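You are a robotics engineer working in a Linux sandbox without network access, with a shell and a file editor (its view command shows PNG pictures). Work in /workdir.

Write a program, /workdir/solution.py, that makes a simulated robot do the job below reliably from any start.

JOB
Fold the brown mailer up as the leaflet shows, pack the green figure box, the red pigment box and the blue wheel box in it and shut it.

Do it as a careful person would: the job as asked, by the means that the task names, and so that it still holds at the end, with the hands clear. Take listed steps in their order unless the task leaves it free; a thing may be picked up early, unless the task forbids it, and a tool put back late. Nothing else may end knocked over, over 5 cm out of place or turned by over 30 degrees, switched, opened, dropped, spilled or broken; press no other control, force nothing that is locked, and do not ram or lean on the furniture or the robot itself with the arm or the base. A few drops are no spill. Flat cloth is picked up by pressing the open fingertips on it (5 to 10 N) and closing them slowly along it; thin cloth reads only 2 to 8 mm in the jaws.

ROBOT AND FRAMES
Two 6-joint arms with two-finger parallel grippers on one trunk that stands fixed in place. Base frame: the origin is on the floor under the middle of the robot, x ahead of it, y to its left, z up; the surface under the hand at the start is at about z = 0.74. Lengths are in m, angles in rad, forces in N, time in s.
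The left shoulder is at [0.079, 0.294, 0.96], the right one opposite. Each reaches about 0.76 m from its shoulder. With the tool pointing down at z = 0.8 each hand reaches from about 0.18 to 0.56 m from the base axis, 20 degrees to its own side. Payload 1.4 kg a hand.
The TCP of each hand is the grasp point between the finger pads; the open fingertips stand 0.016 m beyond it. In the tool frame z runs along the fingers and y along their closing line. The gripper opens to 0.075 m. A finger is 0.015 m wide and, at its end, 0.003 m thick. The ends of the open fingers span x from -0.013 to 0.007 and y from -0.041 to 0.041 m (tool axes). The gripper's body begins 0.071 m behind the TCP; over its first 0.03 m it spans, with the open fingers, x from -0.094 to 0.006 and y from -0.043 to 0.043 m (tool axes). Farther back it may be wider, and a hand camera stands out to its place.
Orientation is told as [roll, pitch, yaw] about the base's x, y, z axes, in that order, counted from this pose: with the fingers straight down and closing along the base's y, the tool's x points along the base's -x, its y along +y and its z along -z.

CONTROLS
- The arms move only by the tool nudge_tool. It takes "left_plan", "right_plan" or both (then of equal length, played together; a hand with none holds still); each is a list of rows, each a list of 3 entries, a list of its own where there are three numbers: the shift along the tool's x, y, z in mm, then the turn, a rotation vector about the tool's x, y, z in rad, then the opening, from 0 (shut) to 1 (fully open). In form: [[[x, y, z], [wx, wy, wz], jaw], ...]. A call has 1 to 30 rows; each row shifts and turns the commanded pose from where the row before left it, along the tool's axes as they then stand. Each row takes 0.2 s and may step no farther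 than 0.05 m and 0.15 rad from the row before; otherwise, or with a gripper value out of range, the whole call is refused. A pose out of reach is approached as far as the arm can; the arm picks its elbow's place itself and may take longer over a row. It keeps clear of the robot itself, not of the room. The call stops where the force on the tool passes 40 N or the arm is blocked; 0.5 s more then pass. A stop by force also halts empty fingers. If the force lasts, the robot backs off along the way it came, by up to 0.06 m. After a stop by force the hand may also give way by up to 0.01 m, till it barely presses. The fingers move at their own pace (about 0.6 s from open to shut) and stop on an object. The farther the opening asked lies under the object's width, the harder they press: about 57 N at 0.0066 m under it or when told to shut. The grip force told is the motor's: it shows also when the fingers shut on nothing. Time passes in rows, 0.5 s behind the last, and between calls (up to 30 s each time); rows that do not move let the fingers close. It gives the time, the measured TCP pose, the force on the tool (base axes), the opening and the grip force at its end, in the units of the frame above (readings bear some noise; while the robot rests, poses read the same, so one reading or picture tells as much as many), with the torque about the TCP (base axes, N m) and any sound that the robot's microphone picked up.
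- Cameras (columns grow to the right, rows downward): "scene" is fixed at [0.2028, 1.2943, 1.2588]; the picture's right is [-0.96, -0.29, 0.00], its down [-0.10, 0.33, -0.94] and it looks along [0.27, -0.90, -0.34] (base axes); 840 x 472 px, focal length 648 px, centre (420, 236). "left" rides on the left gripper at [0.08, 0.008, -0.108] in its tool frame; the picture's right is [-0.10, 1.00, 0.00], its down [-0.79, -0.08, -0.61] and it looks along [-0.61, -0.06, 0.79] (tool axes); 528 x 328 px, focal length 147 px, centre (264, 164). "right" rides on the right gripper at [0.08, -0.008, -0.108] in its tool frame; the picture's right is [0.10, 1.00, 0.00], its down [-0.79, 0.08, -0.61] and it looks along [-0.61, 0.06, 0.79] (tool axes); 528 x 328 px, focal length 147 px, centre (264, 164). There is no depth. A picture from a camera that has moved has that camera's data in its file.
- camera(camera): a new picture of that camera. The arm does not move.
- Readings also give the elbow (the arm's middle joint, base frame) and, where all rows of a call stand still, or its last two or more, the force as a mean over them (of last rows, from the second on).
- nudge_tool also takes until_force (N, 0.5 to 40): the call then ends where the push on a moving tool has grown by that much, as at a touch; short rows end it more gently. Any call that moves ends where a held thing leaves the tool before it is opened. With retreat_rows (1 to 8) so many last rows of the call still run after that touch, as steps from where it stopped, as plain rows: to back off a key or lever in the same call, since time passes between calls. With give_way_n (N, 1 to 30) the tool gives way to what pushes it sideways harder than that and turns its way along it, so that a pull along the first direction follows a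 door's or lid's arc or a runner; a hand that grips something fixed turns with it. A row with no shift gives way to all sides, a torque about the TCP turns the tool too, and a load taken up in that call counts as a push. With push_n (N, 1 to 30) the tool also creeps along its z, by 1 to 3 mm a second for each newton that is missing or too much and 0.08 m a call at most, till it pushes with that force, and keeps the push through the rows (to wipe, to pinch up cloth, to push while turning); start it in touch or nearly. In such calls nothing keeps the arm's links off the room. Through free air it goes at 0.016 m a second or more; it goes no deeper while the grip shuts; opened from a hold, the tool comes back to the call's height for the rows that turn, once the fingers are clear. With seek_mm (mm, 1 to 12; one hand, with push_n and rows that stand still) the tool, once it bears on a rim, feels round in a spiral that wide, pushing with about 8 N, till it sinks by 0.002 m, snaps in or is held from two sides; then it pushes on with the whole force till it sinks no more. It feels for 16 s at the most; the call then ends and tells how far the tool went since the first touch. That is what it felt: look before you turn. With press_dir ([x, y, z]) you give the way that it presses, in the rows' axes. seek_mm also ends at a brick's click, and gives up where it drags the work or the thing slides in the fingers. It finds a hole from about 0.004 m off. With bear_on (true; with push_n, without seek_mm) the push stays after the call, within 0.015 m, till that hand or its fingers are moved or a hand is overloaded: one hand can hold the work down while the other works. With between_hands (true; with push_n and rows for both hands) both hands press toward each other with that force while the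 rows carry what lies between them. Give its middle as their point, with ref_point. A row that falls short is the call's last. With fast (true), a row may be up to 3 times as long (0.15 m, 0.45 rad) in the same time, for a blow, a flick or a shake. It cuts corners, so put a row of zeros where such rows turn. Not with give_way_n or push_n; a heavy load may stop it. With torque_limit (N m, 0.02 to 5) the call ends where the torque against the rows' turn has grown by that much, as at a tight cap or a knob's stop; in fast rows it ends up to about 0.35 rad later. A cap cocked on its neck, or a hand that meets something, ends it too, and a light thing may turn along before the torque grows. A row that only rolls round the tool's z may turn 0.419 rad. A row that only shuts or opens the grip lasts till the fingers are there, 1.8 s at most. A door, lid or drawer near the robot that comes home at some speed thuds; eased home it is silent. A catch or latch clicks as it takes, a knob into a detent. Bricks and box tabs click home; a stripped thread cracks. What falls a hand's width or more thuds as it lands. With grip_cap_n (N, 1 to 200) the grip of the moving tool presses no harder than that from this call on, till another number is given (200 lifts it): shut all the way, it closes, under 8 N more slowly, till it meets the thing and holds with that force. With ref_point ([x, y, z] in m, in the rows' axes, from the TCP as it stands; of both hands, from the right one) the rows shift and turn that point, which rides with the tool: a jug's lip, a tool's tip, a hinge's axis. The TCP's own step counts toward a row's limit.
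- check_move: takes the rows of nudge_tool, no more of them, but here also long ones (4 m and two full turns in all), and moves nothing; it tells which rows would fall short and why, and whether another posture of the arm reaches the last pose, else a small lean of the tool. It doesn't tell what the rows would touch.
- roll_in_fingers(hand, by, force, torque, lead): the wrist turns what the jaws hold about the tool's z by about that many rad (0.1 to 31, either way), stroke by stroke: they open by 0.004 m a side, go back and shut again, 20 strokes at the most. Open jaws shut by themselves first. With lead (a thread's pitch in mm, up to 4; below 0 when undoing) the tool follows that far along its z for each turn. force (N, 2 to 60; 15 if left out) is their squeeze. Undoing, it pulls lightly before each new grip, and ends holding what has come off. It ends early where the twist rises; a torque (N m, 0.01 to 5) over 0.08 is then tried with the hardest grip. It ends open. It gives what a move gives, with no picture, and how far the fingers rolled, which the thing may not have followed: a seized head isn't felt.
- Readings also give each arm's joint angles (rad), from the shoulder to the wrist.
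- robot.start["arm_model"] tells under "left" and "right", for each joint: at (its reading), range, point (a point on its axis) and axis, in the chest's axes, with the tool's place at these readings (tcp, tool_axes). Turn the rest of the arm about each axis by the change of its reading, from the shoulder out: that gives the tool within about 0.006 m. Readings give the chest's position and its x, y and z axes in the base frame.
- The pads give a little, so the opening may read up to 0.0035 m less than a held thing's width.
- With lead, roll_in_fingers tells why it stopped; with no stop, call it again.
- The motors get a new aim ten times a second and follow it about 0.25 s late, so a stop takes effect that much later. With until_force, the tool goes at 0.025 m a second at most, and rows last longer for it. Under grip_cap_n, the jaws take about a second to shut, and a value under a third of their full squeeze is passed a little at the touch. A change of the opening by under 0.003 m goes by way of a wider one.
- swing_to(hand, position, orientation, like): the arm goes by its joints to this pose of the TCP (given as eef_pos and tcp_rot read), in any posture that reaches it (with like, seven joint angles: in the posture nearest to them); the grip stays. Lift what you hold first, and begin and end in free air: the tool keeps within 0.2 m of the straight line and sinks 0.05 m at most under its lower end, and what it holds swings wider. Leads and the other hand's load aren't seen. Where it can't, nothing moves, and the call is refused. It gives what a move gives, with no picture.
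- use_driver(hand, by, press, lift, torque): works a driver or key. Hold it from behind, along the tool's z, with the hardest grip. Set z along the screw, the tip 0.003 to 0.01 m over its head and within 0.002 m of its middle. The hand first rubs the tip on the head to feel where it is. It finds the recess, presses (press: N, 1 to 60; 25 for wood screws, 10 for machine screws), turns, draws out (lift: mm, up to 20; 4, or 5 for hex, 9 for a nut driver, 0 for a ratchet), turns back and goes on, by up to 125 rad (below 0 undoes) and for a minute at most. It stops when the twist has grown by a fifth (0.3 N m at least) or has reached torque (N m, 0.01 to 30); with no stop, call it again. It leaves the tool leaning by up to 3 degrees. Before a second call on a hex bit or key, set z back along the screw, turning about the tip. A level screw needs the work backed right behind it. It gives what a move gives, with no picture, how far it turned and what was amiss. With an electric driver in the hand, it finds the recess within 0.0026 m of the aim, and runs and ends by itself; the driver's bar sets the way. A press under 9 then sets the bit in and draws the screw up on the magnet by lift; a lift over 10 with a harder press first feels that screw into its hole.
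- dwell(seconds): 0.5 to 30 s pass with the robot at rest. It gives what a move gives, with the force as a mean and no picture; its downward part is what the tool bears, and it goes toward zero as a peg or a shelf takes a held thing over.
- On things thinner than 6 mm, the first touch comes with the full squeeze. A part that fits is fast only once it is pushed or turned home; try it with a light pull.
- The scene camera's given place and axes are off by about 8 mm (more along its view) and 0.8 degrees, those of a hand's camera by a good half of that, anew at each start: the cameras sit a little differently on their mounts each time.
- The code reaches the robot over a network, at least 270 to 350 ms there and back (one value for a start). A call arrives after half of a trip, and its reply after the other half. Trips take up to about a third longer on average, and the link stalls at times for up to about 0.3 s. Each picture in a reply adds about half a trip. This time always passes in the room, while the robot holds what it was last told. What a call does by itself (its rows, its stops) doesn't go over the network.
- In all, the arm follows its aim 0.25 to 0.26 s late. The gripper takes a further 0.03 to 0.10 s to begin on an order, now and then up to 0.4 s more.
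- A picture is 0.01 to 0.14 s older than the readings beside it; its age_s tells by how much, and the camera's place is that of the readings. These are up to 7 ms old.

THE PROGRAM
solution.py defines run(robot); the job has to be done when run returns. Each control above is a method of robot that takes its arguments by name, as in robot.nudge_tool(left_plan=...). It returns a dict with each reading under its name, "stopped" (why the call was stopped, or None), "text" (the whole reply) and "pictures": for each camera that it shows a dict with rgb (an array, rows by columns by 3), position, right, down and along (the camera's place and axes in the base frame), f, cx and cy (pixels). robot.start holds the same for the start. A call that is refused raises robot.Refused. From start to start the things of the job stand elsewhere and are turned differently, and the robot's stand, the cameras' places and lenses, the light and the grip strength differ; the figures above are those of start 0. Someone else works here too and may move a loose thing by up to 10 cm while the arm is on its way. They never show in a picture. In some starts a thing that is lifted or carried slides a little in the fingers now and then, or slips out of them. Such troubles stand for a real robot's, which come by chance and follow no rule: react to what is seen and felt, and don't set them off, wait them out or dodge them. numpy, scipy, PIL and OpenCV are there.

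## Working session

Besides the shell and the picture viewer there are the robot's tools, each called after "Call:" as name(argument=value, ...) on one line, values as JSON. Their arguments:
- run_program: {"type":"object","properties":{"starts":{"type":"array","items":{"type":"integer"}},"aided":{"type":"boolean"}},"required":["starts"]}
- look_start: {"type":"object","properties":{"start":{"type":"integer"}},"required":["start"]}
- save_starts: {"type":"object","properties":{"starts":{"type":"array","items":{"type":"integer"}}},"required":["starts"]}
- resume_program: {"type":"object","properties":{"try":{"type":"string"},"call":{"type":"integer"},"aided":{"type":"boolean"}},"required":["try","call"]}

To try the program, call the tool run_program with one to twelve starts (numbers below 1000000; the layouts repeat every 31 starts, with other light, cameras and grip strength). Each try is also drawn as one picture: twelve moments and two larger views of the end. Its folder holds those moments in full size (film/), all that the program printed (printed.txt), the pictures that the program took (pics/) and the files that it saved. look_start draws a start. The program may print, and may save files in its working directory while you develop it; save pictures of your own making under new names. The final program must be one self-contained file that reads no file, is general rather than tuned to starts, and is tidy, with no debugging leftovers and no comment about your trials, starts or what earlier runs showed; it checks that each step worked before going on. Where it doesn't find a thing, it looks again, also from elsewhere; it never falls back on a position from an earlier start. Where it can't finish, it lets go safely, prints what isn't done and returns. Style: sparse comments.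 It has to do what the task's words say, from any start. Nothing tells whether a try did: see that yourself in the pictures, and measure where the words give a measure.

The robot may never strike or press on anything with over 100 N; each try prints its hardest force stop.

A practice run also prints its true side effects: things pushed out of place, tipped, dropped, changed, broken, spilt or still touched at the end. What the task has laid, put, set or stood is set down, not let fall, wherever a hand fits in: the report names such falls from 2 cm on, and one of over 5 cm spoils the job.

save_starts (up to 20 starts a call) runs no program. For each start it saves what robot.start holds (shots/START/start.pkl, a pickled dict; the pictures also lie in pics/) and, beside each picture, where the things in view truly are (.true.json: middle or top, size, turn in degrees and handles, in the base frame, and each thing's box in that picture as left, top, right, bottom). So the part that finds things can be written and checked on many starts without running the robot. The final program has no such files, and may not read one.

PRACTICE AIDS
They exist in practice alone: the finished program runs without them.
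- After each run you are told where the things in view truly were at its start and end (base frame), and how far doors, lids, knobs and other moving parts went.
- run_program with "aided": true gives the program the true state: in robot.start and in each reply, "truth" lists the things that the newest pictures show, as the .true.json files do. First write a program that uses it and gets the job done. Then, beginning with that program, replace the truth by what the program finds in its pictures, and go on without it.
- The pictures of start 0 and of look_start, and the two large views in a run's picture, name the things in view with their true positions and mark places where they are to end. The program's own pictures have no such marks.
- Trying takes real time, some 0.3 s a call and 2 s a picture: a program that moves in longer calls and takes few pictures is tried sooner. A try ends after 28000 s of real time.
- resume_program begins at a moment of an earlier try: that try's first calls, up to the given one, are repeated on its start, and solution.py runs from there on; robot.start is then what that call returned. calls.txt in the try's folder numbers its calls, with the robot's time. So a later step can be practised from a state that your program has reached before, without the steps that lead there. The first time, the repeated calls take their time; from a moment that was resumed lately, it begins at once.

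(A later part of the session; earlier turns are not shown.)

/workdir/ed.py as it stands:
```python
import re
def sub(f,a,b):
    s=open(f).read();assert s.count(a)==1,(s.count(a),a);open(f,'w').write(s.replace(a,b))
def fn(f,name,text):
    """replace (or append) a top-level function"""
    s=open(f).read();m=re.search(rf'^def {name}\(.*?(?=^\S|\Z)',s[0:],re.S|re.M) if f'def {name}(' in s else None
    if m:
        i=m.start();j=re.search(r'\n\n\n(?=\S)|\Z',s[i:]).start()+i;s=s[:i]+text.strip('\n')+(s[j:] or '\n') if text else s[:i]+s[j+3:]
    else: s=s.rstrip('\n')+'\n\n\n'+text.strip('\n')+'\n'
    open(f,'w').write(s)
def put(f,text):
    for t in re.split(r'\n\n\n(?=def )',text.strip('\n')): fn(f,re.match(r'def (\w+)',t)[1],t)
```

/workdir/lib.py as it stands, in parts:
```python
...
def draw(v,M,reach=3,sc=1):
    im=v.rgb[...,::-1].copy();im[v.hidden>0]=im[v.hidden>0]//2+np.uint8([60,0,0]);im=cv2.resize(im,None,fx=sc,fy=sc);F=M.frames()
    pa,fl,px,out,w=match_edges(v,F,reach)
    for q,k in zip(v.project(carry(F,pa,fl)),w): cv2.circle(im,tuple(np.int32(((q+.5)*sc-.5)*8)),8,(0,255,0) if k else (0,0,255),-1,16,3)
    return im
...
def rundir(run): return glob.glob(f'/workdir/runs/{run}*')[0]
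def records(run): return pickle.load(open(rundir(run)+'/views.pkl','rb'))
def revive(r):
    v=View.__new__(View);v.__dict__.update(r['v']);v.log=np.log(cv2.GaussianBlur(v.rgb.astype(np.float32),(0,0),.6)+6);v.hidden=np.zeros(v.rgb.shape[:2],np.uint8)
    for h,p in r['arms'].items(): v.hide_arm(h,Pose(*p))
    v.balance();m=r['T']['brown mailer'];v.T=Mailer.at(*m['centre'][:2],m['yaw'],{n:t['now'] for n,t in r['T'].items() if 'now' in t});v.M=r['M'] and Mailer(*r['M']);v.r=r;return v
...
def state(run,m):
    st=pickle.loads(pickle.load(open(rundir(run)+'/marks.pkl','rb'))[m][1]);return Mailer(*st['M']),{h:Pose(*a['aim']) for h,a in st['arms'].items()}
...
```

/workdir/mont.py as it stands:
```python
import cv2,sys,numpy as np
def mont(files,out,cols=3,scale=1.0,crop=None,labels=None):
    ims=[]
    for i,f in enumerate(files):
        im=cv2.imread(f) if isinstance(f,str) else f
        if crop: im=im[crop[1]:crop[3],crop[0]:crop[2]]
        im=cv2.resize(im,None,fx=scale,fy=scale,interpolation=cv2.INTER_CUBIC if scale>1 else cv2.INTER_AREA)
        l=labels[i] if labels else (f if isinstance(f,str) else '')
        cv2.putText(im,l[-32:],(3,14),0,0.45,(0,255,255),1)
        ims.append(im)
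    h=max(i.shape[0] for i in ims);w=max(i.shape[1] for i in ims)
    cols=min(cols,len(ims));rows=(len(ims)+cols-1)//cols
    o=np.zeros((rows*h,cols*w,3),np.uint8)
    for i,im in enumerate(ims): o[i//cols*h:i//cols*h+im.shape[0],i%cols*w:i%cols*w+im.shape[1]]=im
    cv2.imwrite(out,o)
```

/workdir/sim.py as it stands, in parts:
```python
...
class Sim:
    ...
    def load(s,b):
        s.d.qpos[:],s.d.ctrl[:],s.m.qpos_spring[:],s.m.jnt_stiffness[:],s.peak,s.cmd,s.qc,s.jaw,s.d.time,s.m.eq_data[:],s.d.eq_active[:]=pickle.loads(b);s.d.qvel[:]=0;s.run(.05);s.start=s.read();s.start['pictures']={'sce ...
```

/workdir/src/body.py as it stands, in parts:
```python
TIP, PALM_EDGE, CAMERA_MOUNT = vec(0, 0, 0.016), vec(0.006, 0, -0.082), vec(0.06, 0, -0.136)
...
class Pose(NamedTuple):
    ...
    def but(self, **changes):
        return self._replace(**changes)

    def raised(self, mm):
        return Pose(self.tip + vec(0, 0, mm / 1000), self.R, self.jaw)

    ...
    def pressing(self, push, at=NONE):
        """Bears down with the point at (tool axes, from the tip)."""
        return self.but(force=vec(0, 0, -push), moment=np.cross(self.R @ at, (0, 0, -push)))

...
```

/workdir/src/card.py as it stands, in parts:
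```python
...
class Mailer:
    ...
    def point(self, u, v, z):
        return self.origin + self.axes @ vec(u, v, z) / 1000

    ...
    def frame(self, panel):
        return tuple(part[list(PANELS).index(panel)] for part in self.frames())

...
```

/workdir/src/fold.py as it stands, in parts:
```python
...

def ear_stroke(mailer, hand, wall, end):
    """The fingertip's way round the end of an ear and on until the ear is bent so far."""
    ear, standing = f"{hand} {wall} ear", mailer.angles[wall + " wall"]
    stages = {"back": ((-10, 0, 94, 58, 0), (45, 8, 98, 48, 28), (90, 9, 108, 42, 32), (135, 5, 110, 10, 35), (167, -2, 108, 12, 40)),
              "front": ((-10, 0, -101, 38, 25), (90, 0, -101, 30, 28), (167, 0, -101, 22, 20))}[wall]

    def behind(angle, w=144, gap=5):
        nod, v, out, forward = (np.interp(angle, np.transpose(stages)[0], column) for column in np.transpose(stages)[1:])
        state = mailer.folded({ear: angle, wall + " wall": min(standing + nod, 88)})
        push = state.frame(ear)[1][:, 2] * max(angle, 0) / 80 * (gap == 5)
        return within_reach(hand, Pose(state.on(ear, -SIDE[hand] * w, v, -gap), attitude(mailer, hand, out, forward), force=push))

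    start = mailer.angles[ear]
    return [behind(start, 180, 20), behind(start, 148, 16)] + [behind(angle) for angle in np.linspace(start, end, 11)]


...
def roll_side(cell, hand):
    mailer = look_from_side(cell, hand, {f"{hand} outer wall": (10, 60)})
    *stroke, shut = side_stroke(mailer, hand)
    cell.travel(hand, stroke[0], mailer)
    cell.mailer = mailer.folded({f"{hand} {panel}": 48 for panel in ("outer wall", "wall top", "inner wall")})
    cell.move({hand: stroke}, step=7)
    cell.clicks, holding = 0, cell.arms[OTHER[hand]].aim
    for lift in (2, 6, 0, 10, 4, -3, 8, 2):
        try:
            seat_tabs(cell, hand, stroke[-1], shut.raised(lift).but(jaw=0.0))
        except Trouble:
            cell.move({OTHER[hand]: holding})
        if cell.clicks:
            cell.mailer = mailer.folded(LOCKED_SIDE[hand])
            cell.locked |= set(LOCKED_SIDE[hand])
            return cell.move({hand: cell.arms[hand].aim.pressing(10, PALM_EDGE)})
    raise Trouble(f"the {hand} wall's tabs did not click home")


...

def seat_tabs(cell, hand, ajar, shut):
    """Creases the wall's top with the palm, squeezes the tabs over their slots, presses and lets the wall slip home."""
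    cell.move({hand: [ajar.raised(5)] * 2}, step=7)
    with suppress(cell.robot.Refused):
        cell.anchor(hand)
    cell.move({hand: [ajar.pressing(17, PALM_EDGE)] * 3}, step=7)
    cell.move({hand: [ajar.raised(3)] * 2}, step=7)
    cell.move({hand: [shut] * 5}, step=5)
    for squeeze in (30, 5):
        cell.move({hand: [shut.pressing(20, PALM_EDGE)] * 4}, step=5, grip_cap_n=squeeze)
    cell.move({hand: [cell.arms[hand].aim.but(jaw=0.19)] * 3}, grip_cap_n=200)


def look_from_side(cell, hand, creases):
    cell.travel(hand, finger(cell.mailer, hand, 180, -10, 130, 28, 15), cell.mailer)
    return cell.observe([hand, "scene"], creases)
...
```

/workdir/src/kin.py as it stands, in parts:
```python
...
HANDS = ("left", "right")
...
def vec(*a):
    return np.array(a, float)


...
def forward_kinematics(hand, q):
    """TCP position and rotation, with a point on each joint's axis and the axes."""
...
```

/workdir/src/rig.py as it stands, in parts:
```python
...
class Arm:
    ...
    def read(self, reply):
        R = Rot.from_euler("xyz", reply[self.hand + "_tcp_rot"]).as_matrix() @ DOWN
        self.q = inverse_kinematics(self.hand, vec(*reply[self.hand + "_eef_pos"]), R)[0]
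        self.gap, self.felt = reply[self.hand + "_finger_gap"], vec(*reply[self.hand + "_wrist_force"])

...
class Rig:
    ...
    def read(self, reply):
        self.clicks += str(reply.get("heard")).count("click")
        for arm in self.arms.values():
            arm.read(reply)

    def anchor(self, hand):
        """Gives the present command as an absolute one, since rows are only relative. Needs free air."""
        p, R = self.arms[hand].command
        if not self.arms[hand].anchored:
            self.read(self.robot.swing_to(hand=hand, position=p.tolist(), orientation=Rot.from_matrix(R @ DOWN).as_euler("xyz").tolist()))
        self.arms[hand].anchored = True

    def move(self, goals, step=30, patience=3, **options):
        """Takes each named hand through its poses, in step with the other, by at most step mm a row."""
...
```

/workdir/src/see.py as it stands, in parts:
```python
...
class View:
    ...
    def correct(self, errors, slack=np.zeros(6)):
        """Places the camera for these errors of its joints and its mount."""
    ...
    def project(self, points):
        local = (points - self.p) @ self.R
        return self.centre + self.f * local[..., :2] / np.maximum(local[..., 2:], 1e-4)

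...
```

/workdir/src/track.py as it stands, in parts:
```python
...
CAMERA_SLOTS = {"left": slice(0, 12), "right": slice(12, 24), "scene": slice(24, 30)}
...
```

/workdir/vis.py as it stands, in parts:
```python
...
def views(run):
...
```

```bash
cd /workdir && python - <<'E'
from ed import *
put('src/fold.py','''
def seat_tabs(cell, hand, ajar, shut):
    """Creases the wall's top with the palm, squeezes the tabs over their slots, presses and eases the grip till they slip in."""
    pressed = shut.pressing(20, PALM_EDGE)
    cell.move({hand: [ajar.raised(5)] * 2}, step=7)
    with suppress(cell.robot.Refused):
        cell.anchor(hand)
    cell.move({hand: [ajar.pressing(17, PALM_EDGE)] * 3}, step=7)
    cell.move({hand: [ajar.raised(3)] * 2}, step=7)
    cell.move({hand: [shut] * 5}, step=5)
    cell.move({hand: [pressed] * 3}, step=5)
    with suppress(Trouble):
        cell.move({hand: [pressed] * 5}, grip_cap_n=4)
    cell.move({hand: [cell.arms[hand].aim.but(jaw=0.19)] * 3}, grip_cap_n=200)
''')
sub('src/fold.py','(2, 6, 0, 10, 4, -3, 8, 2)','(2, 6, 0, 8, -2, 4)')
E
./x 'm=look_from_side(c,"left",{"left back ear":(-50,120)});s=ear_stroke(m,"left","back",120);c.travel("left",s[0].raised(25),m);c.move({"left":s[:2]},step=10);c.picture("left");c.picture("scene");c.picture("right")' -r 107_start112:fold_earlb; cat sh.py; sed -n 1,110p src/see.py
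```

```text
resume 107_start112 174
"""sh.py RUN:n[,n] ... : replays observations and draws the result"""
exec(open('/workdir/lib.py').read())
ims=[]
for arg in sys.argv[1:]:
    run,ns=arg.split(':')
    for c,vs,a,k,T in observations(run,eval(f'[{ns}]')):
        c.locked=vs[-1].r.get('locked',set());c.holds={}
        try: c.observe([v.name for v in vs],*a,**k)
        except Trouble: print('lost')
        print(vs[-1].r['n'],(c.mailer.place-T.place)*[1e3,1e3,1],round(c.support,2),ang(c.mailer),'|',ang(T))
        for v in vs:
            im=draw(v,c.mailer)
            if v.name=='scene': u,w=np.int32(v.project(T.point(0,0,60)));u=np.clip(u,170,im.shape[1]-170);w=np.clip(w,105,im.shape[0]-105);im=cv2.resize(im[w-105:w+105,u-170:u+170],(528,328))
            ims.append(im)
mont(ims,'v/a.png',min(len(ims),3) if len(ims)%3==0 or len(ims)>4 else 2,.9)


BALL = np.array([unit((x, y, z)) for x in (-1, 0, 1) for y in (-1, 0, 1) for z in (-1, 0, 1) if x or y or z])


class View:
    """A picture with the camera's pose; R's columns are the picture's right, down and along."""

    def __init__(self, name, picture):
        self.name, self.rgb = name, picture["rgb"]
        self.given = vec(*picture["position"]), np.column_stack([picture[k] for k in ("right", "down", "along")])
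        self.p, self.R = self.given
        self.q, self.sensitivity = None, np.eye(6)
        self.f, self.centre = picture["f"], vec(picture["cx"], picture["cy"]) - 0.5
        self.log = np.log(cv2.GaussianBlur(self.rgb.astype(np.float32), (0, 0), 0.6) + 6)
        self.hidden, self.evidence = np.zeros(self.rgb.shape[:2], np.uint8), None

    def mount(self, q, flex):
        p, R, _, _ = forward_kinematics(self.name, q)
        self.q, self.given = q + flex, ((self.p - p) @ R, R.T @ self.R)

    def correct(self, errors, slack=np.zeros(6)):
        """Places the camera for these errors of its joints and its mount."""
        p, R = self.given[0] + errors[-6:-3], turn(errors[-3:]) @ self.given[1]
        if self.q is not None:
            tcp, tool, joints, axes = forward_kinematics(self.name, self.q + errors[:6])
            p, R = tcp + tool @ p, tool @ R
            self.sensitivity = np.hstack([np.hstack([np.cross(axes, p - joints), axes]).T, block_diag(tool, tool)])
        self.p, self.R = p + slack[:3], turn(slack[3:]) @ R

    def gradient(self, points, directions):
        """How each point's pixel moves along its direction as the point moves."""
        local = (points - self.p) @ self.R
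        deeper = -(directions * local[:, :2]).sum(1) / local[:, 2]
        return np.column_stack([directions, deeper]) * self.f / local[:, 2:] @ self.R.T

    def project(self, points):
        local = (points - self.p) @ self.R
        return self.centre + self.f * local[..., :2] / np.maximum(local[..., 2:], 1e-4)

    def sample(self, image, pixels, outside=0.0):
        if not len(pixels):
            return np.zeros(pixels.shape[:-1] + image.shape[2:])
        flat = np.clip(pixels, -9, 4000).astype(np.float32).reshape(len(pixels), -1, 2)
        values = cv2.remap(image, flat, None, cv2.INTER_LINEAR, borderValue=[outside] * 3)
        return values.reshape(pixels.shape[:-1] + image.shape[2:])

    def hide_arm(self, hand, pose):
        own = hand == self.name
        for points, radius in arm_parts(hand, pose)[:-2 if own else None]:
            skin = (points[:, None] + BALL * (radius + (0.003 if own else 0.009))).reshape(-1, 3)
            skin = skin[(skin - self.p) @ self.R[:, 2] > 0.01]
            if len(skin):
                cv2.fillConvexPoly(self.hidden, cv2.convexHull(self.project(skin).astype(np.int32)), 1)

    def balance(self):
        """Takes out the colour cast: the table is the least red of the large bright areas under the hands."""
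        grid = np.stack(np.meshgrid(np.arange(0.2, 0.8, 0.01), np.arange(-0.45, 0.55, 0.01), [TABLE]), -1).reshape(-1, 3)
        pixels = self.project(grid)
        colours = self.sample(cv2.blur(self.log, (5, 5)), pixels)[self.sample(self.hidden, pixels, 1) == 0]
        if len(colours) < 50:
            colours = self.log[::8, ::8].reshape(-1, 3)
        colours = colours[colours[:, 1] > np.percentile(colours[:, 1], 90) - 0.8]
        warmth = colours[:, 0] - colours[:, 2]
        self.log = self.log - np.median(colours[warmth < np.percentile(warmth, 10) + 0.12], axis=0).astype(np.float32)
        coarse = cv2.blur(self.log, (3, 3))[::2, ::2]
        self.evidence = (2 * cardness(coarse) - 1) * (1 - darkness(coarse)) * (self.hidden[::2, ::2] == 0)


def darkness(colour):
    return np.clip((-1.6 - colour[..., 0]) / 0.3, 0, 1)


def cardness(colour):
    """1 for the card's brown, 0 for table, wall, robot and boxes; takes balanced log colours."""
    red, yellow = colour[..., 0] - colour[..., 1], colour[..., 1] - colour[..., 2]
    return np.clip(np.minimum.reduce([(red - 0.08) / 0.07, (0.52 - red) / 0.1, (yellow - 0.08) / 0.08, 1 - darkness(colour)]), 0, 1)


def outline_samples():
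    """Points along every panel's edges: panel number, flat point, outward normal, panel across a crease or -1."""
    rows = []
    for i, (_, _, _, outline) in enumerate(PANELS.values()):
        corners = np.array(outline, float)
        for a, b in zip(corners, np.roll(corners, -1, 0)):
            count = int(np.linalg.norm(b - a) / 7)
            normal = unit([b[1] - a[1], a[0] - b[0]])
            for k in range(count):
                point = a + (b - a) * (k + 0.5) / count
                notch, tab = point[1] < -130 and abs(point[0]) < 16, abs(point[0]) > 253 and 16 < abs(point[1]) < 48
                if not notch and not tab:
                    across = [j for j in range(len(PANELS)) if beyond(j, point + normal * 0.3) < 0]
                    rows.append((i, *point, *normal, across[0] if across else -1))
    rows = np.array(rows)
    pad = ((0, 0), (0, 1))
    return rows[:, 0].astype(int), np.pad(rows[:, 1:3], pad) / 1000, np.pad(rows[:, 3:5], pad), rows[:, 5].astype(int)


EDGE_PANEL, EDGE_POINT, EDGE_NORMAL, EDGE_ACROSS = outline_samples()


def first_hit(frames, eye, points):
    """For rays from the eye through the points: the share of the way at which each meets card, and which panel."""
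    nearest, which = np.full(len(points), np.inf), np.full(len(points), -1)
    for i, (p, R) in enumerate(zip(*frames)):
        start, ray = (eye - p) @ R, (points - eye) @ R
        share = (np.sign(start[2]) * 0.0015 - start[2]) / (ray[:, 2] + 1e-12)
        hit = (share > 0) & (share < nearest) & (beyond(i, (start[:2] + ray[:, :2] * share[:, None]) * 1000) < 0.3)
        nearest[hit], which[hit] = share[hit], i
    return nearest, which
```

Call:
resume_program(try="107_start112", call=174, aided=true)

```text
start 112: the program ran to its end; ended at 410 s after 8 calls; force stops 0; side effects: mailer front is still touched; mailer left back ear is still touched; picture: runs/117_start112/film.png
truly, at the start (base frame, m): brown mailer middle [0.36, 0.139, 0.741], turned -102.0 degrees; green figure box middle [0.52, -0.138, 0.748], turned 83.0 degrees; brown mailer inside top [0.364, 0.138, 0.743], turned -102.0 degrees; red pigment box middle [0.424, -0.199, 0.748], turned -90.0 degrees; blue wheel box middle [0.563, -0.333, 0.748], turned 3.0 degrees; brown mailer right front ear middle [0.239, 0.034, 0.741], turned to -0.0 degrees (shut 90.0, open 0.0); brown mailer front wall middle [0.265, 0.159, 0.741], turned to 0.0 degrees (shut 90.0, open 0.0); brown mailer right outer wall middle [0.332, 0.002, 0.741], turned to 0.0 degrees (shut 90.0, open 0.0); brown mailer right inner wall middle [0.315, -0.075, 0.741], turned to 0.0 degrees (shut 90.0, open 0.0); brown mailer right wall top middle [0.323, -0.037, 0.741], turned to 0.0 degrees (shut 90.0, open 0.0); brown mailer right back ear middle [0.429, -0.005, 0.741], turned to 0.0 degrees (shut 90.0, open 0.0); brown mailer back wall middle [0.456, 0.119, 0.741], turned to -0.0 degrees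 (shut 90.0, open 0.0); brown mailer left front ear middle [0.292, 0.284, 0.741], turned to -0.0 degrees (shut 90.0, open 0.0); brown mailer left outer wall middle [0.389, 0.276, 0.741], turned to 0.0 degrees (shut 90.0, open 0.0); brown mailer right lid wing middle [0.526, -0.017, 0.741], turned to 0.0 degrees (shut 90.0, open 0.0); brown mailer left back ear middle [0.481, 0.244, 0.741], turned to 0.0 degrees (shut 90.0, open 0.0)
truly, at the end (base frame, m): brown mailer middle [0.448, 0.057, 0.742], turned -96.0 degrees; green figure box middle [0.446, -0.335, 0.748], turned -2.0 degrees; brown mailer inside top [0.451, 0.056, 0.743], turned -96.0 degrees; red pigment box middle [0.345, -0.333, 0.748], turned -2.0 degrees; blue wheel box middle [0.563, -0.333, 0.748], turned 3.0 degrees; brown mailer left back ear middle [0.543, 0.174, 0.771], turned to -8.1 degrees (shut 90.0, open 0.0); brown mailer right front ear middle [0.401, -0.038, 0.779], turned to 91.3 degrees (shut 90.0, open 0.0); brown mailer front wall middle [0.384, 0.064, 0.778], turned to 86.3 degrees (shut 90.0, open 0.0); brown mailer left outer wall middle [0.463, 0.196, 0.742], turned to 0.3 degrees (shut 90.0, open 0.0); brown mailer left wall top middle [0.467, 0.236, 0.742], turned to 0.3 degrees (shut 90.0, open 0.0); brown mailer left lid wing middle [0.61, 0.159, 0.836], turned to 0.1 degrees (shut 90.0, open 0.0); brown mailer left inner wall middle [0.471, 0.275, 0.743], turned to -0.0 degrees (shut 90.0, open 0.0); brown mailer right outer wall middle [0.432, -0.082, 0.742], turned to 0.1 degrees (shut 90.0, open 0.0); brown mailer left front ear middle [0.398, 0.191, 0.777], turned to 0.5 degrees (shut 90.0, open 0.0); brown mailer back wall middle [0.527, 0.048, 0.774], turned to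 59.5 degrees (shut 90.0, open 0.0); brown mailer right back ear middle [0.516, -0.079, 0.77], turned to -10.0 degrees (shut 90.0, open 0.0)
truly, parts that move: brown mailer right front ear turns from 90 (shut) to 0 (open) degrees: -0 at the start, -0 to 167.4 on the way, 91.3 at the end; brown mailer front wall turns from 90 (shut) to 0 (open) degrees: 0 at the start, 0 to 87.7 on the way, 86.3 at the end; brown mailer right outer wall turns from 90 (shut) to 0 (open) degrees: 0 at the start, 0 to 0.1 on the way, 0.1 at the end; brown mailer right inner wall turns from 90 (shut) to 0 (open) degrees: 0 at the start, 0 to 0 on the way, -0 at the end; brown mailer right wall top turns from 90 (shut) to 0 (open) degrees: 0 at the start, 0 to 0 on the way, -0 at the end; brown mailer right back ear turns from 90 (shut) to 0 (open) degrees: 0 at the start, -27.3 to 0.1 on the way, -10 at the end; brown mailer back wall turns from 90 (shut) to 0 (open) degrees: -0 at the start, -0 to 147.8 on the way, 59.5 at the end; brown mailer left front ear turns from 90 (shut) to 0 (open) degrees: -0 at the start, -0 to 0.5 on the way, 0.5 at the end
```

```bash
cd /workdir && cat lib.py; ./lg 6
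```

```text
import sys;sys.path.insert(0,"/workdir")
for f in open('/workdir/parts').read().split(): exec(compile(open(f'/workdir/src/{f}.py').read(),f'/workdir/src/{f}.py','exec'))
import pickle,glob,time,top
from mont import mont
np.set_printoptions(suppress=True,linewidth=190,precision=1)
def draw(v,M,reach=3,sc=1):
    im=v.rgb[...,::-1].copy();im[v.hidden>0]=im[v.hidden>0]//2+np.uint8([60,0,0]);im=cv2.resize(im,None,fx=sc,fy=sc);F=M.frames()
    pa,fl,px,out,w=match_edges(v,F,reach)
    for q,k in zip(v.project(carry(F,pa,fl)),w): cv2.circle(im,tuple(np.int32(((q+.5)*sc-.5)*8)),8,(0,255,0) if k else (0,0,255),-1,16,3)
    return im
class Shot:
    def __init__(s,n): s.start=top.start(n)
    def camera(s,camera): return s.start
def truecam(c,v,M):
    c.expect(M,.01,.01);c.fit([v],(30,20,12,8,5,3,3));return c.support
def rundir(run): return glob.glob(f'/workdir/runs/{run}*')[0]
def records(run): return pickle.load(open(rundir(run)+'/views.pkl','rb'))
def revive(r):
    v=View.__new__(View);v.__dict__.update(r['v']);v.log=np.log(cv2.GaussianBlur(v.rgb.astype(np.float32),(0,0),.6)+6);v.hidden=np.zeros(v.rgb.shape[:2],np.uint8)
    for h,p in r['arms'].items(): v.hide_arm(h,Pose(*p))
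    v.balance();m=r['T']['brown mailer'];v.T=Mailer.at(*m['centre'][:2],m['yaw'],{n:t['now'] for n,t in r['T'].items() if 'now' in t});v.M=r['M'] and Mailer(*r['M']);v.r=r;return v
def judge(M,h,p,o=None,ign=()):
    """worst of margin*100 and clearances"""
    if p.margin(h)<0: return round(p.margin(h)*100)-20,'reach'
    d=clearances(h,p,M,o and arm_points(OTHER[h],o));d={k:v for k,v in d.items() if not any(i in k for i in ign)};d['reach']=p.margin(h)*100;k=min(d,key=d.get);return round(d[k]),(''.join(w[0] for w in k.split()) if ' ' in k else k)
def observations(run,only=None):
    """(cell, views, args, kwargs, truth) for each observe call of a run; cell.picture replays"""
    R=records(run)
    for i,r in enumerate(R):
        if 'obs' in r and (not only or r['n'] in only):
            n,a,k,_=r['obs'];vs=[revive(x) for x in R[i-n+1:i+1]];c=Cell.__new__(Cell);c.errors,c.covariance,c.mailer=r['errors'],r['cov'].copy(),vs[0].M;c.picture={v.name:v for v in vs}.get
            k={**k,**({'options':[Mailer(**m) for m in k['options']]} if 'options' in k else {})};yield c,vs,a,k,vs[-1].T
def tilt(M): return np.degrees(np.arccos(min(1,M.axes[2,2])))
def ang(M): return ' '.join(f"{''.join(w[0] for w in n.split())}:{a:.0f}" for n,a in M.angles.items() if abs(a)>3)
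PN='hand wrist motor fore f1 f2 f3 f4 palm stalk cam'.split()
def near(a,b,n=1):
    """closest parts of left pose a and right pose b"""
    return sorted((round((cdist(x,y).min()-r-s)*1e3),PN[i],PN[j]) for i,(x,r) in enumerate(arm_parts('left',a)) for j,(y,s) in enumerate(arm_parts('right',b)))[:n]
def commanded(h,p):
    A=Arm(h);A.aim=p;A.command=(p.tip,p.R);A.row_to(p);return Pose(A.command[0]+A.command[1]@TIP,A.command[1],p.jaw)
def state(run,m):
    st=pickle.loads(pickle.load(open(rundir(run)+'/marks.pkl','rb'))[m][1]);return Mailer(*st['M']),{h:Pose(*a['aim']) for h,a in st['arms'].items()}
def top3(M,h,p,o=None,n=4):
    d=clearances(h,p,M,o and arm_points(OTHER[h],o));return ' '.join(f"{''.join(w[0] for w in k.split()) if ' ' in k else k[:3]}:{d[k]:.0f}" for k in sorted(d,key=d.get)[:n])+f' m{p.margin(h):.2f}'
# runs/117_start112
start rfe:91 fw:86 rbe:-10 bw:59 rlw:12 lbe:-10 l:-30 M:447,57,-96,0 GRE:446,-335,748,-2,0 RED:345,-333,748,-2,0 BLU:563,-333,748,3,0
 est-true -11.7,13.1,1.6 s0.94
main L-146,100,9 e-3,-2,-6 F-2,1,-1 lbe:-8
== end 182 t408.1
```

```bash
cd /workdir && python - <<'E'
exec(open('lib.py').read())
R=records('117');ims=[]
for r in R[-5:-4]+R[-3:-1]:
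    v=revive(r);im=draw(v,v.M)
    if v.name=='scene': u,w=np.int32(v.project(v.T.point(-140,90,30)));im=cv2.resize(v.rgb[w-55:w+55,u-88:u+88,::-1],(528,328))
    ims.append(im)
mont(ims,'v/a.png',3,1)
np.set_printoptions(precision=1)
for s in range(110,116):
    r=records(f'107_start{s}')[-1];print(s,r['errors'][:12]*1e3,r['errors'][12:24]*1e3)
print(np.sqrt(np.diag(r['cov']))[:12]*1e3)
E
```

```text
110 [ 13.5 -26.   11.7 -58.6   2.5  38.   -2.6  -0.7   6.7  -0.8  -2.9  -2. ] [-27.5   3.9 -10.8  14.6 -14.3 -36.   -1.7   4.3   0.7   4.3  -6.1  -3.5]
111 [-23.3 -11.1  -0.2   0.2  -0.7  19.7  -4.6   0.7   4.3  -6.   -9.5  -1.5] [ 18.2 -15.4  -1.4 -47.7  -3.6  22.8   4.3  -3.3  -8.7   3.    2.4   2.3]
112 [-45.4  -7.4   0.1  67.5 -17.1   2.9  -7.1  -0.9  11.    6.7   1.1  -0.1] [ 37.8 -13.4   4.  -38.4   9.2  36.1   0.9  -1.   -8.3   1.4  -1.4   2.2]
113 [-11.6 -13.9  -4.5  -5.8   1.8  -5.7   0.2  -4.1   3.4  -2.6  -1.2   1.7] [ 28.  -10.  -13.6 -46.8  39.7 -26.   -2.   -0.5   0.7   5.8  -7.5  -1.3]
114 [ -0.7 -16.3   6.8 -11.5  23.1  -5.6  -1.   -2.6   4.4 -14.   -0.6   1.3] [  2.4 -10.    2.8 -24.6 -14.1  14.2  -1.9  -0.2  -0.2   3.2 -12.4   0.8]
115 [-35.8  -6.3  -6.   67.8   6.5  28.7  -3.3  -2.3  -2.6   3.8   0.4  -1.4] [ 42.6 -14.2  -3.3 -36.4  18.2  28.7   1.8   4.   -2.4  11.2  -2.9  -0.1]
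[2.7 3.  4.3 2.8 1.5 6.9 0.5 0.9 0.6 1.5 1.3 6.7]
```

View /workdir/v/a.png

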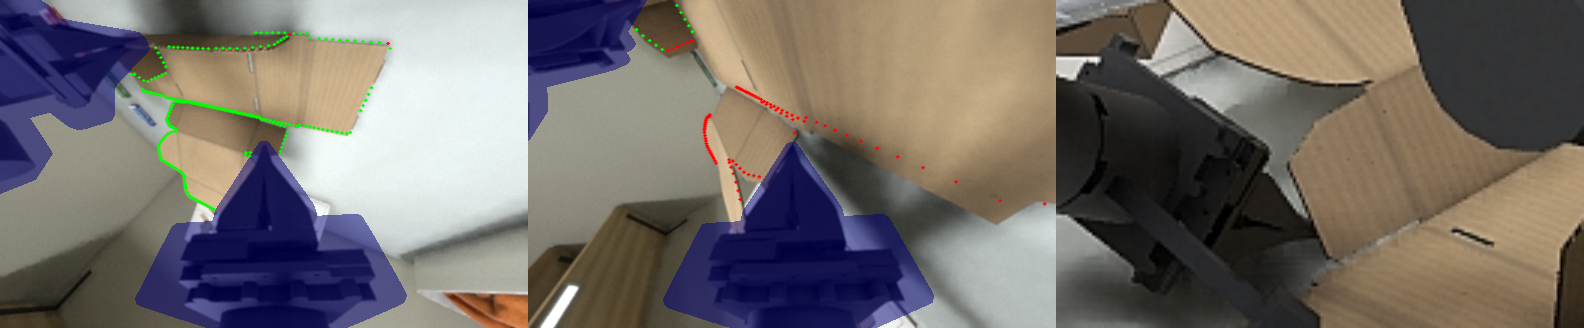

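```bash
cd /workdir && ls runs/107_start112/pics | head -5; ls shots | wc -l; cat > tips.py <<'E'
exec(open('lib.py').read())
import json
ims=[]
for s in range(110,116):
    d=rundir(f'107_start{s}');e=records(f'107_start{s}')[-1]['errors']
    for h in HANDS:
        im=cv2.imread(f'{d}/pics/000_{h}.png');j=json.load(open(f'{d}/pics/000_{h}.json'))
        if s==110 and h=='left': print(j)
        if s in(111,112): ims.append(cv2.resize(im[120:230,180:350],None,fx=3,fy=3,interpolation=cv2.INTER_CUBIC))
mont(ims,'v/a.png',2,1)
E
python tips.py
```

```text
000_left.json
000_left.png
000_right.json
000_right.png
000_scene.json
31
{'position': [0.2113, 0.2721, 1.0619], 'right': [0.109, 0.994, 0.0074], 'down': [0.7916, -0.0913, 0.6042], 'along': [0.6012, -0.0601, -0.7968], 'f': 147.1, 'cx': 264.0, 'cy': 164.0, 'age_s': 0.103}
```

View /workdir/v/a.png

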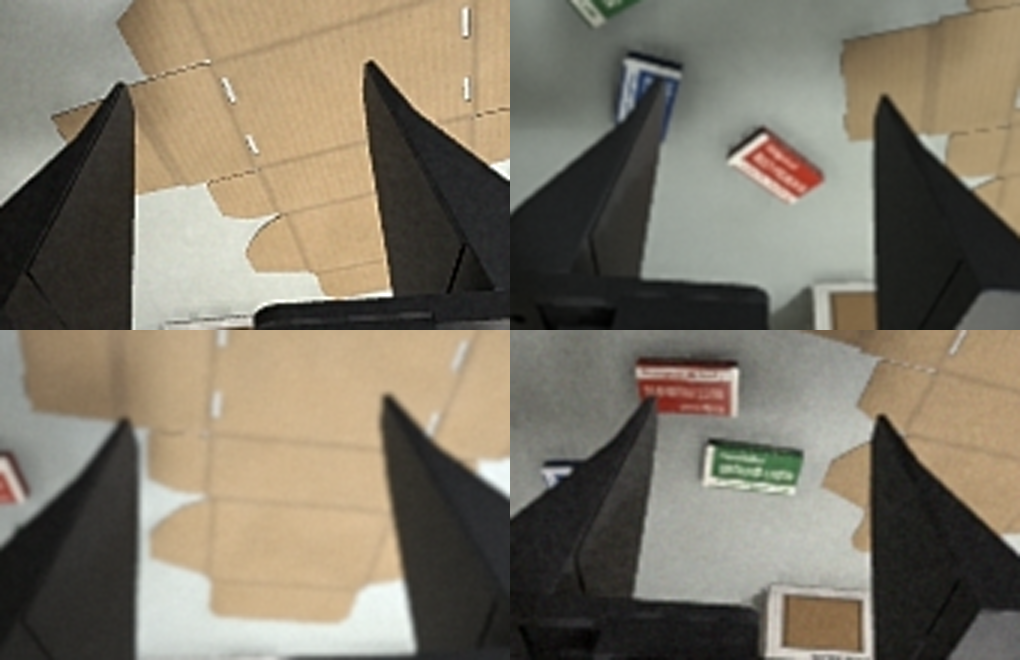

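```bash
cd /workdir && cat > tips.py <<'E'
exec(open('lib.py').read())
for s in range(100,116):
    ds=sorted(d for d in glob.glob(f'runs/*_start{s}') if glob.glob(d+'/views.pkl') and '== 1 ' in open(d+'/log.txt').read())
    if not ds: continue
    d=ds[-1];R=pickle.load(open(d+'/views.pkl','rb'));o=[]
    for h in HANDS:
        v=revive([r for r in R if r['v']['name']==h][-1]);p,T,_,_=forward_kinematics(h,v.q+v.r['errors'][CAMERA_SLOTS[h]][:6]);v.correct(v.r['errors'][CAMERA_SLOTS[h]])
        g=cv2.resize(cv2.imread(f'{d}/pics/000_{h}.png').max(2),None,fx=4,fy=4,interpolation=cv2.INTER_CUBIC)
        for sg in(-1,1):
            q=v.project(p+T@vec(.006,sg*.0385,.016));x,y=np.int32((q+.5)*4);W=g[y-28:y+40,x-24:x+24];m=W<(np.percentile(W,5)+np.percentile(W,80))/2
            n,l=cv2.connectedComponents(m.astype(np.uint8));k=np.bincount(l[-1][l[-1]>0]).argmax();yy,xx=np.nonzero(l==k);t=yy<=yy.min()+3
            o+=[((xx[t].mean()+x-24+.5)/4-.5-q[0]),(yy.min()+y-28+.5)/4-.5-q[1]]
    print(s,np.array(o))
E
python tips.py
```

```text
100 [-0.8  0.7  0.4  1.1  0.1  1.8  1.1  1.8]
101 [-1.2 -0.  -0.2  0.7 -1.9 -0.1 -0.5 -0. ]
102 [-0.4  0.7  0.8  0.5 -0.1  0.4  1.   0.2]
103 [-0.4  1.6  0.1  2.  -0.7  1.3  0.6  1.5]
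104 [-0.2 -0.1  0.1  0.2 -2.2  1.8 -0.3  2.1]
105 [-1.8  1.   1.1  1.5 -1.4  1.5  0.1  1.8]
106 [-0.9  1.4  0.8  1.1 -2.   0.9 -0.1  1.3]
107 [-1.2  0.5  0.3  0.4 -0.2  0.5  1.2  0.9]
108 [-1.2  1.4 -0.   0.8 -1.8  1.6  1.   2.1]
109 [-1.5  0.1  0.2  0.5 -1.   1.6  0.8  2.2]
110 [-1.9  1.8 -0.6  1.  -0.5  1.5 -0.9  1.3]
111 [-0.4  1.1  1.   1.2 -1.5  1.9  0.1  1.9]
112 [-0.9 -0.1  0.7 -0.4 -2.1  1.5  0.7  1.7]
113 [-0.7 -0.3 -0.3 -0.  -1.3  0.3 -0.2  1. ]
114 [-1.7  1.  -0.7  1.2 -1.7  1.3 -0.4  1.4]
115 [-0.2  0.   0.8 -0.4 -1.9  1.1 -0.2  1.5]
```

```bash
cd /workdir && ./x 'm=look_from_side(c,"left",{"left back ear":(-50,120)});say(m.angles["back wall"],m.angles["left back ear"]);s=ear_stroke(m,"left","back",120);c.travel("left",s[0].raised(25),m);c.move({"left":s[:2]},step=10)
for p in s[2:6]: c.move({"left":p},step=10);c.picture("left");c.picture("scene");say(spy.truth().angles["back wall"],spy.truth().angles["left back ear"])' -r 107_start112:fold_earlb
```

```text
resume 107_start112 174
```

Call:
resume_program(try="107_start112", call=174, aided=true)

```text
start 112: the program ran to its end; ended at 417 s after 17 calls; force stops 0; side effects: mailer front is still touched; mailer left back ear is still touched; picture: runs/118_start112/film.png
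truly, at the start (base frame, m): brown mailer middle [0.36, 0.139, 0.741], turned -102.0 degrees; green figure box middle [0.52, -0.138, 0.748], turned 83.0 degrees; brown mailer inside top [0.364, 0.138, 0.743], turned -102.0 degrees; red pigment box middle [0.424, -0.199, 0.748], turned -90.0 degrees; blue wheel box middle [0.563, -0.333, 0.748], turned 3.0 degrees; brown mailer right front ear middle [0.239, 0.034, 0.741], turned to -0.0 degrees (shut 90.0, open 0.0); brown mailer front wall middle [0.265, 0.159, 0.741], turned to 0.0 degrees (shut 90.0, open 0.0); brown mailer right outer wall middle [0.332, 0.002, 0.741], turned to 0.0 degrees (shut 90.0, open 0.0); brown mailer right inner wall middle [0.315, -0.075, 0.741], turned to 0.0 degrees (shut 90.0, open 0.0); brown mailer right wall top middle [0.323, -0.037, 0.741], turned to 0.0 degrees (shut 90.0, open 0.0); brown mailer right back ear middle [0.429, -0.005, 0.741], turned to 0.0 degrees (shut 90.0, open 0.0); brown mailer back wall middle [0.456, 0.119, 0.741], turned to -0.0 degrees (shut 90.0, open 0.0); brown mailer left front ear middle [0.292, 0.284, 0.741], turned to -0.0 degrees (shut 90.0, open 0.0); brown mailer left outer wall middle [0.389, 0.276, 0.741], turned to 0.0 degrees (shut 90.0, open 0.0); brown mailer right lid wing middle [0.526, -0.017, 0.741], turned to 0.0 degrees (shut 90.0, open 0.0); brown mailer left back ear middle [0.481, 0.244, 0.741], turned to 0.0 degrees (shut 90.0, open 0.0)
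truly, at the end (base frame, m): brown mailer middle [0.448, 0.057, 0.742], turned -96.0 degrees; green figure box middle [0.446, -0.335, 0.748], turned -2.0 degrees; brown mailer inside top [0.452, 0.056, 0.743], turned -96.0 degrees; red pigment box middle [0.345, -0.333, 0.748], turned -2.0 degrees; blue wheel box middle [0.563, -0.333, 0.748], turned 3.0 degrees; brown mailer left back ear middle [0.525, 0.173, 0.779], turned to 28.1 degrees (shut 90.0, open 0.0); brown mailer right front ear middle [0.401, -0.038, 0.779], turned to 91.2 degrees (shut 90.0, open 0.0); brown mailer left outer wall middle [0.463, 0.196, 0.742], turned to 0.2 degrees (shut 90.0, open 0.0); brown mailer left wall top middle [0.467, 0.236, 0.742], turned to 0.3 degrees (shut 90.0, open 0.0); brown mailer front wall middle [0.384, 0.064, 0.778], turned to 86.0 degrees (shut 90.0, open 0.0); brown mailer left inner wall middle [0.472, 0.275, 0.742], turned to -0.0 degrees (shut 90.0, open 0.0); brown mailer left lid wing middle [0.6, 0.16, 0.844], turned to 0.1 degrees (shut 90.0, open 0.0); brown mailer right outer wall middle [0.432, -0.082, 0.742], turned to 0.0 degrees (shut 90.0, open 0.0); brown mailer left front ear middle [0.398, 0.191, 0.777], turned to 0.5 degrees (shut 90.0, open 0.0); brown mailer right wall top middle [0.428, -0.122, 0.742], turned to -0.0 degrees (shut 90.0, open 0.0); brown mailer back wall middle [0.524, 0.048, 0.775], turned to 65.9 degrees (shut 90.0, open 0.0)
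truly, parts that move: brown mailer right front ear turns from 90 (shut) to 0 (open) degrees: -0 at the start, -0 to 91.3 on the way, 91.2 at the end; brown mailer front wall turns from 90 (shut) to 0 (open) degrees: 0 at the start, 0 to 86.3 on the way, 86 at the end; brown mailer right outer wall turns from 90 (shut) to 0 (open) degrees: 0 at the start, 0 to 0.1 on the way, 0 at the end; brown mailer right inner wall turns from 90 (shut) to 0 (open) degrees: 0 at the start, 0 to 0 on the way, -0 at the end; brown mailer right wall top turns from 90 (shut) to 0 (open) degrees: 0 at the start, 0 to 0 on the way, -0 at the end; brown mailer right back ear turns from 90 (shut) to 0 (open) degrees: 0 at the start, -10.8 to 0 on the way, -10.8 at the end; brown mailer back wall turns from 90 (shut) to 0 (open) degrees: -0 at the start, -0 to 65.9 on the way, 65.9 at the end; brown mailer left front ear turns from 90 (shut) to 0 (open) degrees: -0 at the start, -0 to 0.5 on the way, 0.5 at the end
```

```bash
cd /workdir && ./lg 12;python - <<'E'
exec(open('lib.py').read())
R=records('118');ims=[]
for r in R[-8:-2:2]+R[-7:-1:2]:
    v=revive(r);im=draw(v,v.M,sc=3)[280:608,500:1028]
    if v.name=='scene': u,w=np.int32(v.project(v.T.point(-140,90,30)));im=cv2.resize(v.rgb[w-55:w+55,u-88:u+88,::-1],(528,328))
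    ims.append(im)
mont(ims,'v/a.png',3,.8)
E
```

```text
# runs/118_start112
 est-true -10.7,13.0,1.6 s0.92
57.63202426055839 -13.300822619534568
main L-146,103,14 e-3,2,-0 F-0,-2,0 lbe:-7
main L-147,95,22 e-5,4,1 F1,-3,-0 bw:63 lbe:4
62.8 3.5
main L-147,85,23 e-3,2,-4 F-1,3,-0 lbe:6
64.6 8.2
main L-146,71,27 e-2,-2,-7 F-2,3,-1 
65.4 13.0
main L-144,64,34 e-2,0,-6 F-1,3,-1 bw:66 lbe:28
65.9 28.1
== end 191 t415.9
```

View /workdir/v/a.png

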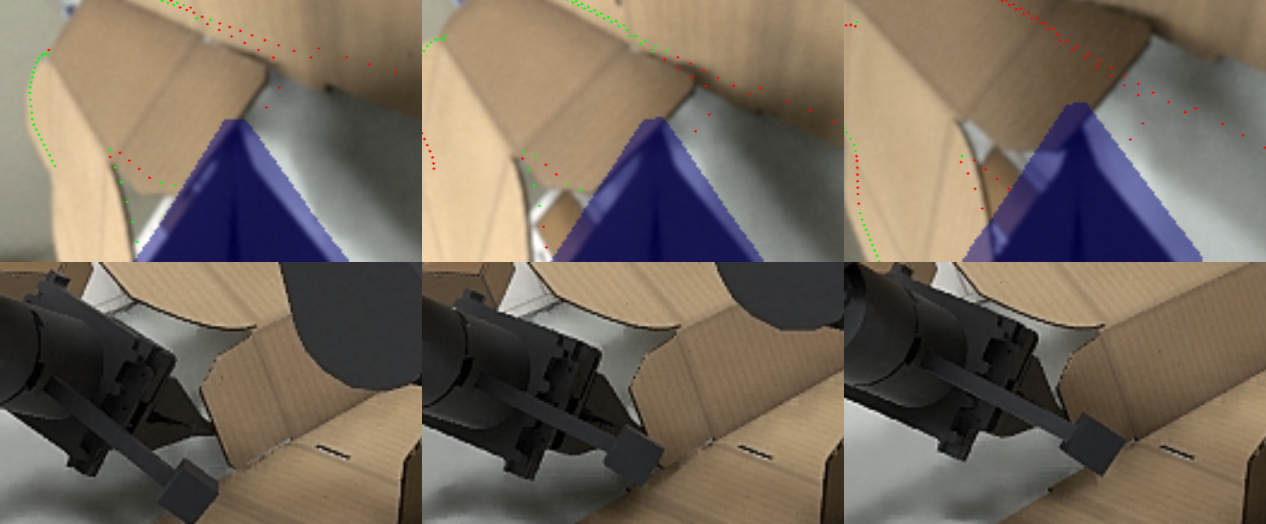

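```bash
cd /workdir && python - <<'E'
from ed import *
sub('src/fold.py','def ear_stroke(mailer, hand, wall, end):','def ear_stroke(mailer, hand, wall, end, deeper=0):')
sub('src/fold.py','''        push = state.frame(ear)[1][:, 2] * max(angle, 0) / 80 * (gap == 5)
''','''        push = state.frame(ear)[1][:, 2] * max(angle, 0) / 80 * (gap == 5)
        w -= np.interp(angle, (45, 120), (5 + deeper, 0))
''')
sub('src/fold.py','ear_stroke(mailer, hand, wall, end)\n','ear_stroke(mailer, hand, wall, end, shortfall)\n')
E
sed -n '/== 8 /,/TROUBLE/p' runs/107_start114/log.txt | grep -E 'M:|TXT|TROUBLE|==' | cut -c1-170; for s in 114 115; do grep -B5 -m1 TROUBLE runs/107_start$s/log.txt | cut -c1-190; done; grep -h '^## [78] ' runs/1*/log.txt | cut -c1-22 | tr '\n' ' '
```

```text
== 8 436 t1020.5
close_on R69,130,154 e1,0,-4 F-0,2,-1 g2 rlw:3 M:413,-18,-112,1 GRE:403,-27,752,68,1 RED:400,-26,768,66,1 BLU:403,-22,784,-113,1
carry_to R24,85,175 e1,4,-5 F0,-1,0 g2 l:2 M:409,-2,-91,0 GRE:402,-13,751,88,0 RED:399,-13,767,87,0 BLU:400,-9,783,-92,0
== hold_tuckl 452 t1065.6
== bend_tuckl 469 t1115.7
carry_to L-67,34,212 e-1,2,1 F2,1,7 g2 l:8 tf:60 M:405,-3,-91,0 GRE:397,-14,751,89,0 RED:395,-14,767,87,0 BLU:396,-10,783,-92,0
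== 9 472 t1130.3
turn_tuck_un L-1,58,85 e-1,-1,-1 F-0,4,2 R0,-66,140 e0,-11,-7 F-0,-1,3 bw:91 tf:84 M:401,-3,-90,0 GRE:393,-14,751,89,0 RED:391,-14,767,88,0 BLU:392,-10,783,-92,0
shut_lid L4,52,94 e4,-1,3 F0,5,2 R-1,-42,131 e-1,0,2 F-0,-1,1 M:395,-3,-91,0 GRE:388,-14,751,89,0 RED:385,-14,767,88,0 BLU:387,-10,783,-92,0
 TXT right hand out of reach, approached as far as the arm can: row 3 (row 3: the arm would meet the robot's body; short by 0.005 m and 0.017 rad)
 TXT right hand out of reach, approached as far as the arm can: row 1 (row 1: the arm would meet the robot's body; short by 0.009 m and 0.017 rad)
 TXT right hand out of reach, approached as far as the arm can: row 2 (row 2: the arm would meet the robot's body; short by 0.006 m and 0.017 rad)
 TXT right hand out of reach, approached as far as the arm can: row 1 (row 1: the arm would meet the robot's body; short by 0.007 m and 0.017 rad)
TROUBLE 497 an arm fell short
clear_boxes R588,81,61 e1,-2,-4 F0,0,0 g75 RED:563,-328,748,1,0
## 1 433,252,-86
== 2 97 t216.4
 TXT stopped in row 23 (right hand): the force on the tool passed its limit at 40 N (the readings are from after the stop); the commanded pose is now the measured one
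drag L-132,62,5 e0,0,0 F0,1,-0 R296,-69,1 e0,0,0 F-0,1,1 M:427,212,-97,0
TROUBLE 106 stopped in row 23 (right hand): the force on the tool passed its limit at 40 N (the readin drag
drag L164,146,5 e-14,-20,1 F-7,-4,10 R268,-40,5 e-1,8,1 F-2,4,5 
drag L164,146,5 e-13,-26,1 F-6,-5,10 R268,-41,5 e-1,8,1 F-2,3,5 
drag L161,149,72 e-2,-3,-2 F-1,0,0 R267,-41,76 e-1,1,2 F1,-0,-1 
 TXT stopped in row 16 (left hand): the force on the tool passed its limit at 40 N (the readings are from after the stop); the commanded pose is now the measured one
drag L-115,-7,9 e0,0,0 F1,0,1 R123,143,12 e0,0,0 F2,-1,1 M:374,145,-107,0
TROUBLE 136 stopped in row 16 (left hand): the force on the tool passed its limit at 40 N (the reading drag
## 7 415,-19,-111 ## 8 405,-3,-91 l:4 tf ## 7 423,-28,-114 ## 8 411,-12,-93 l:4 t 
```

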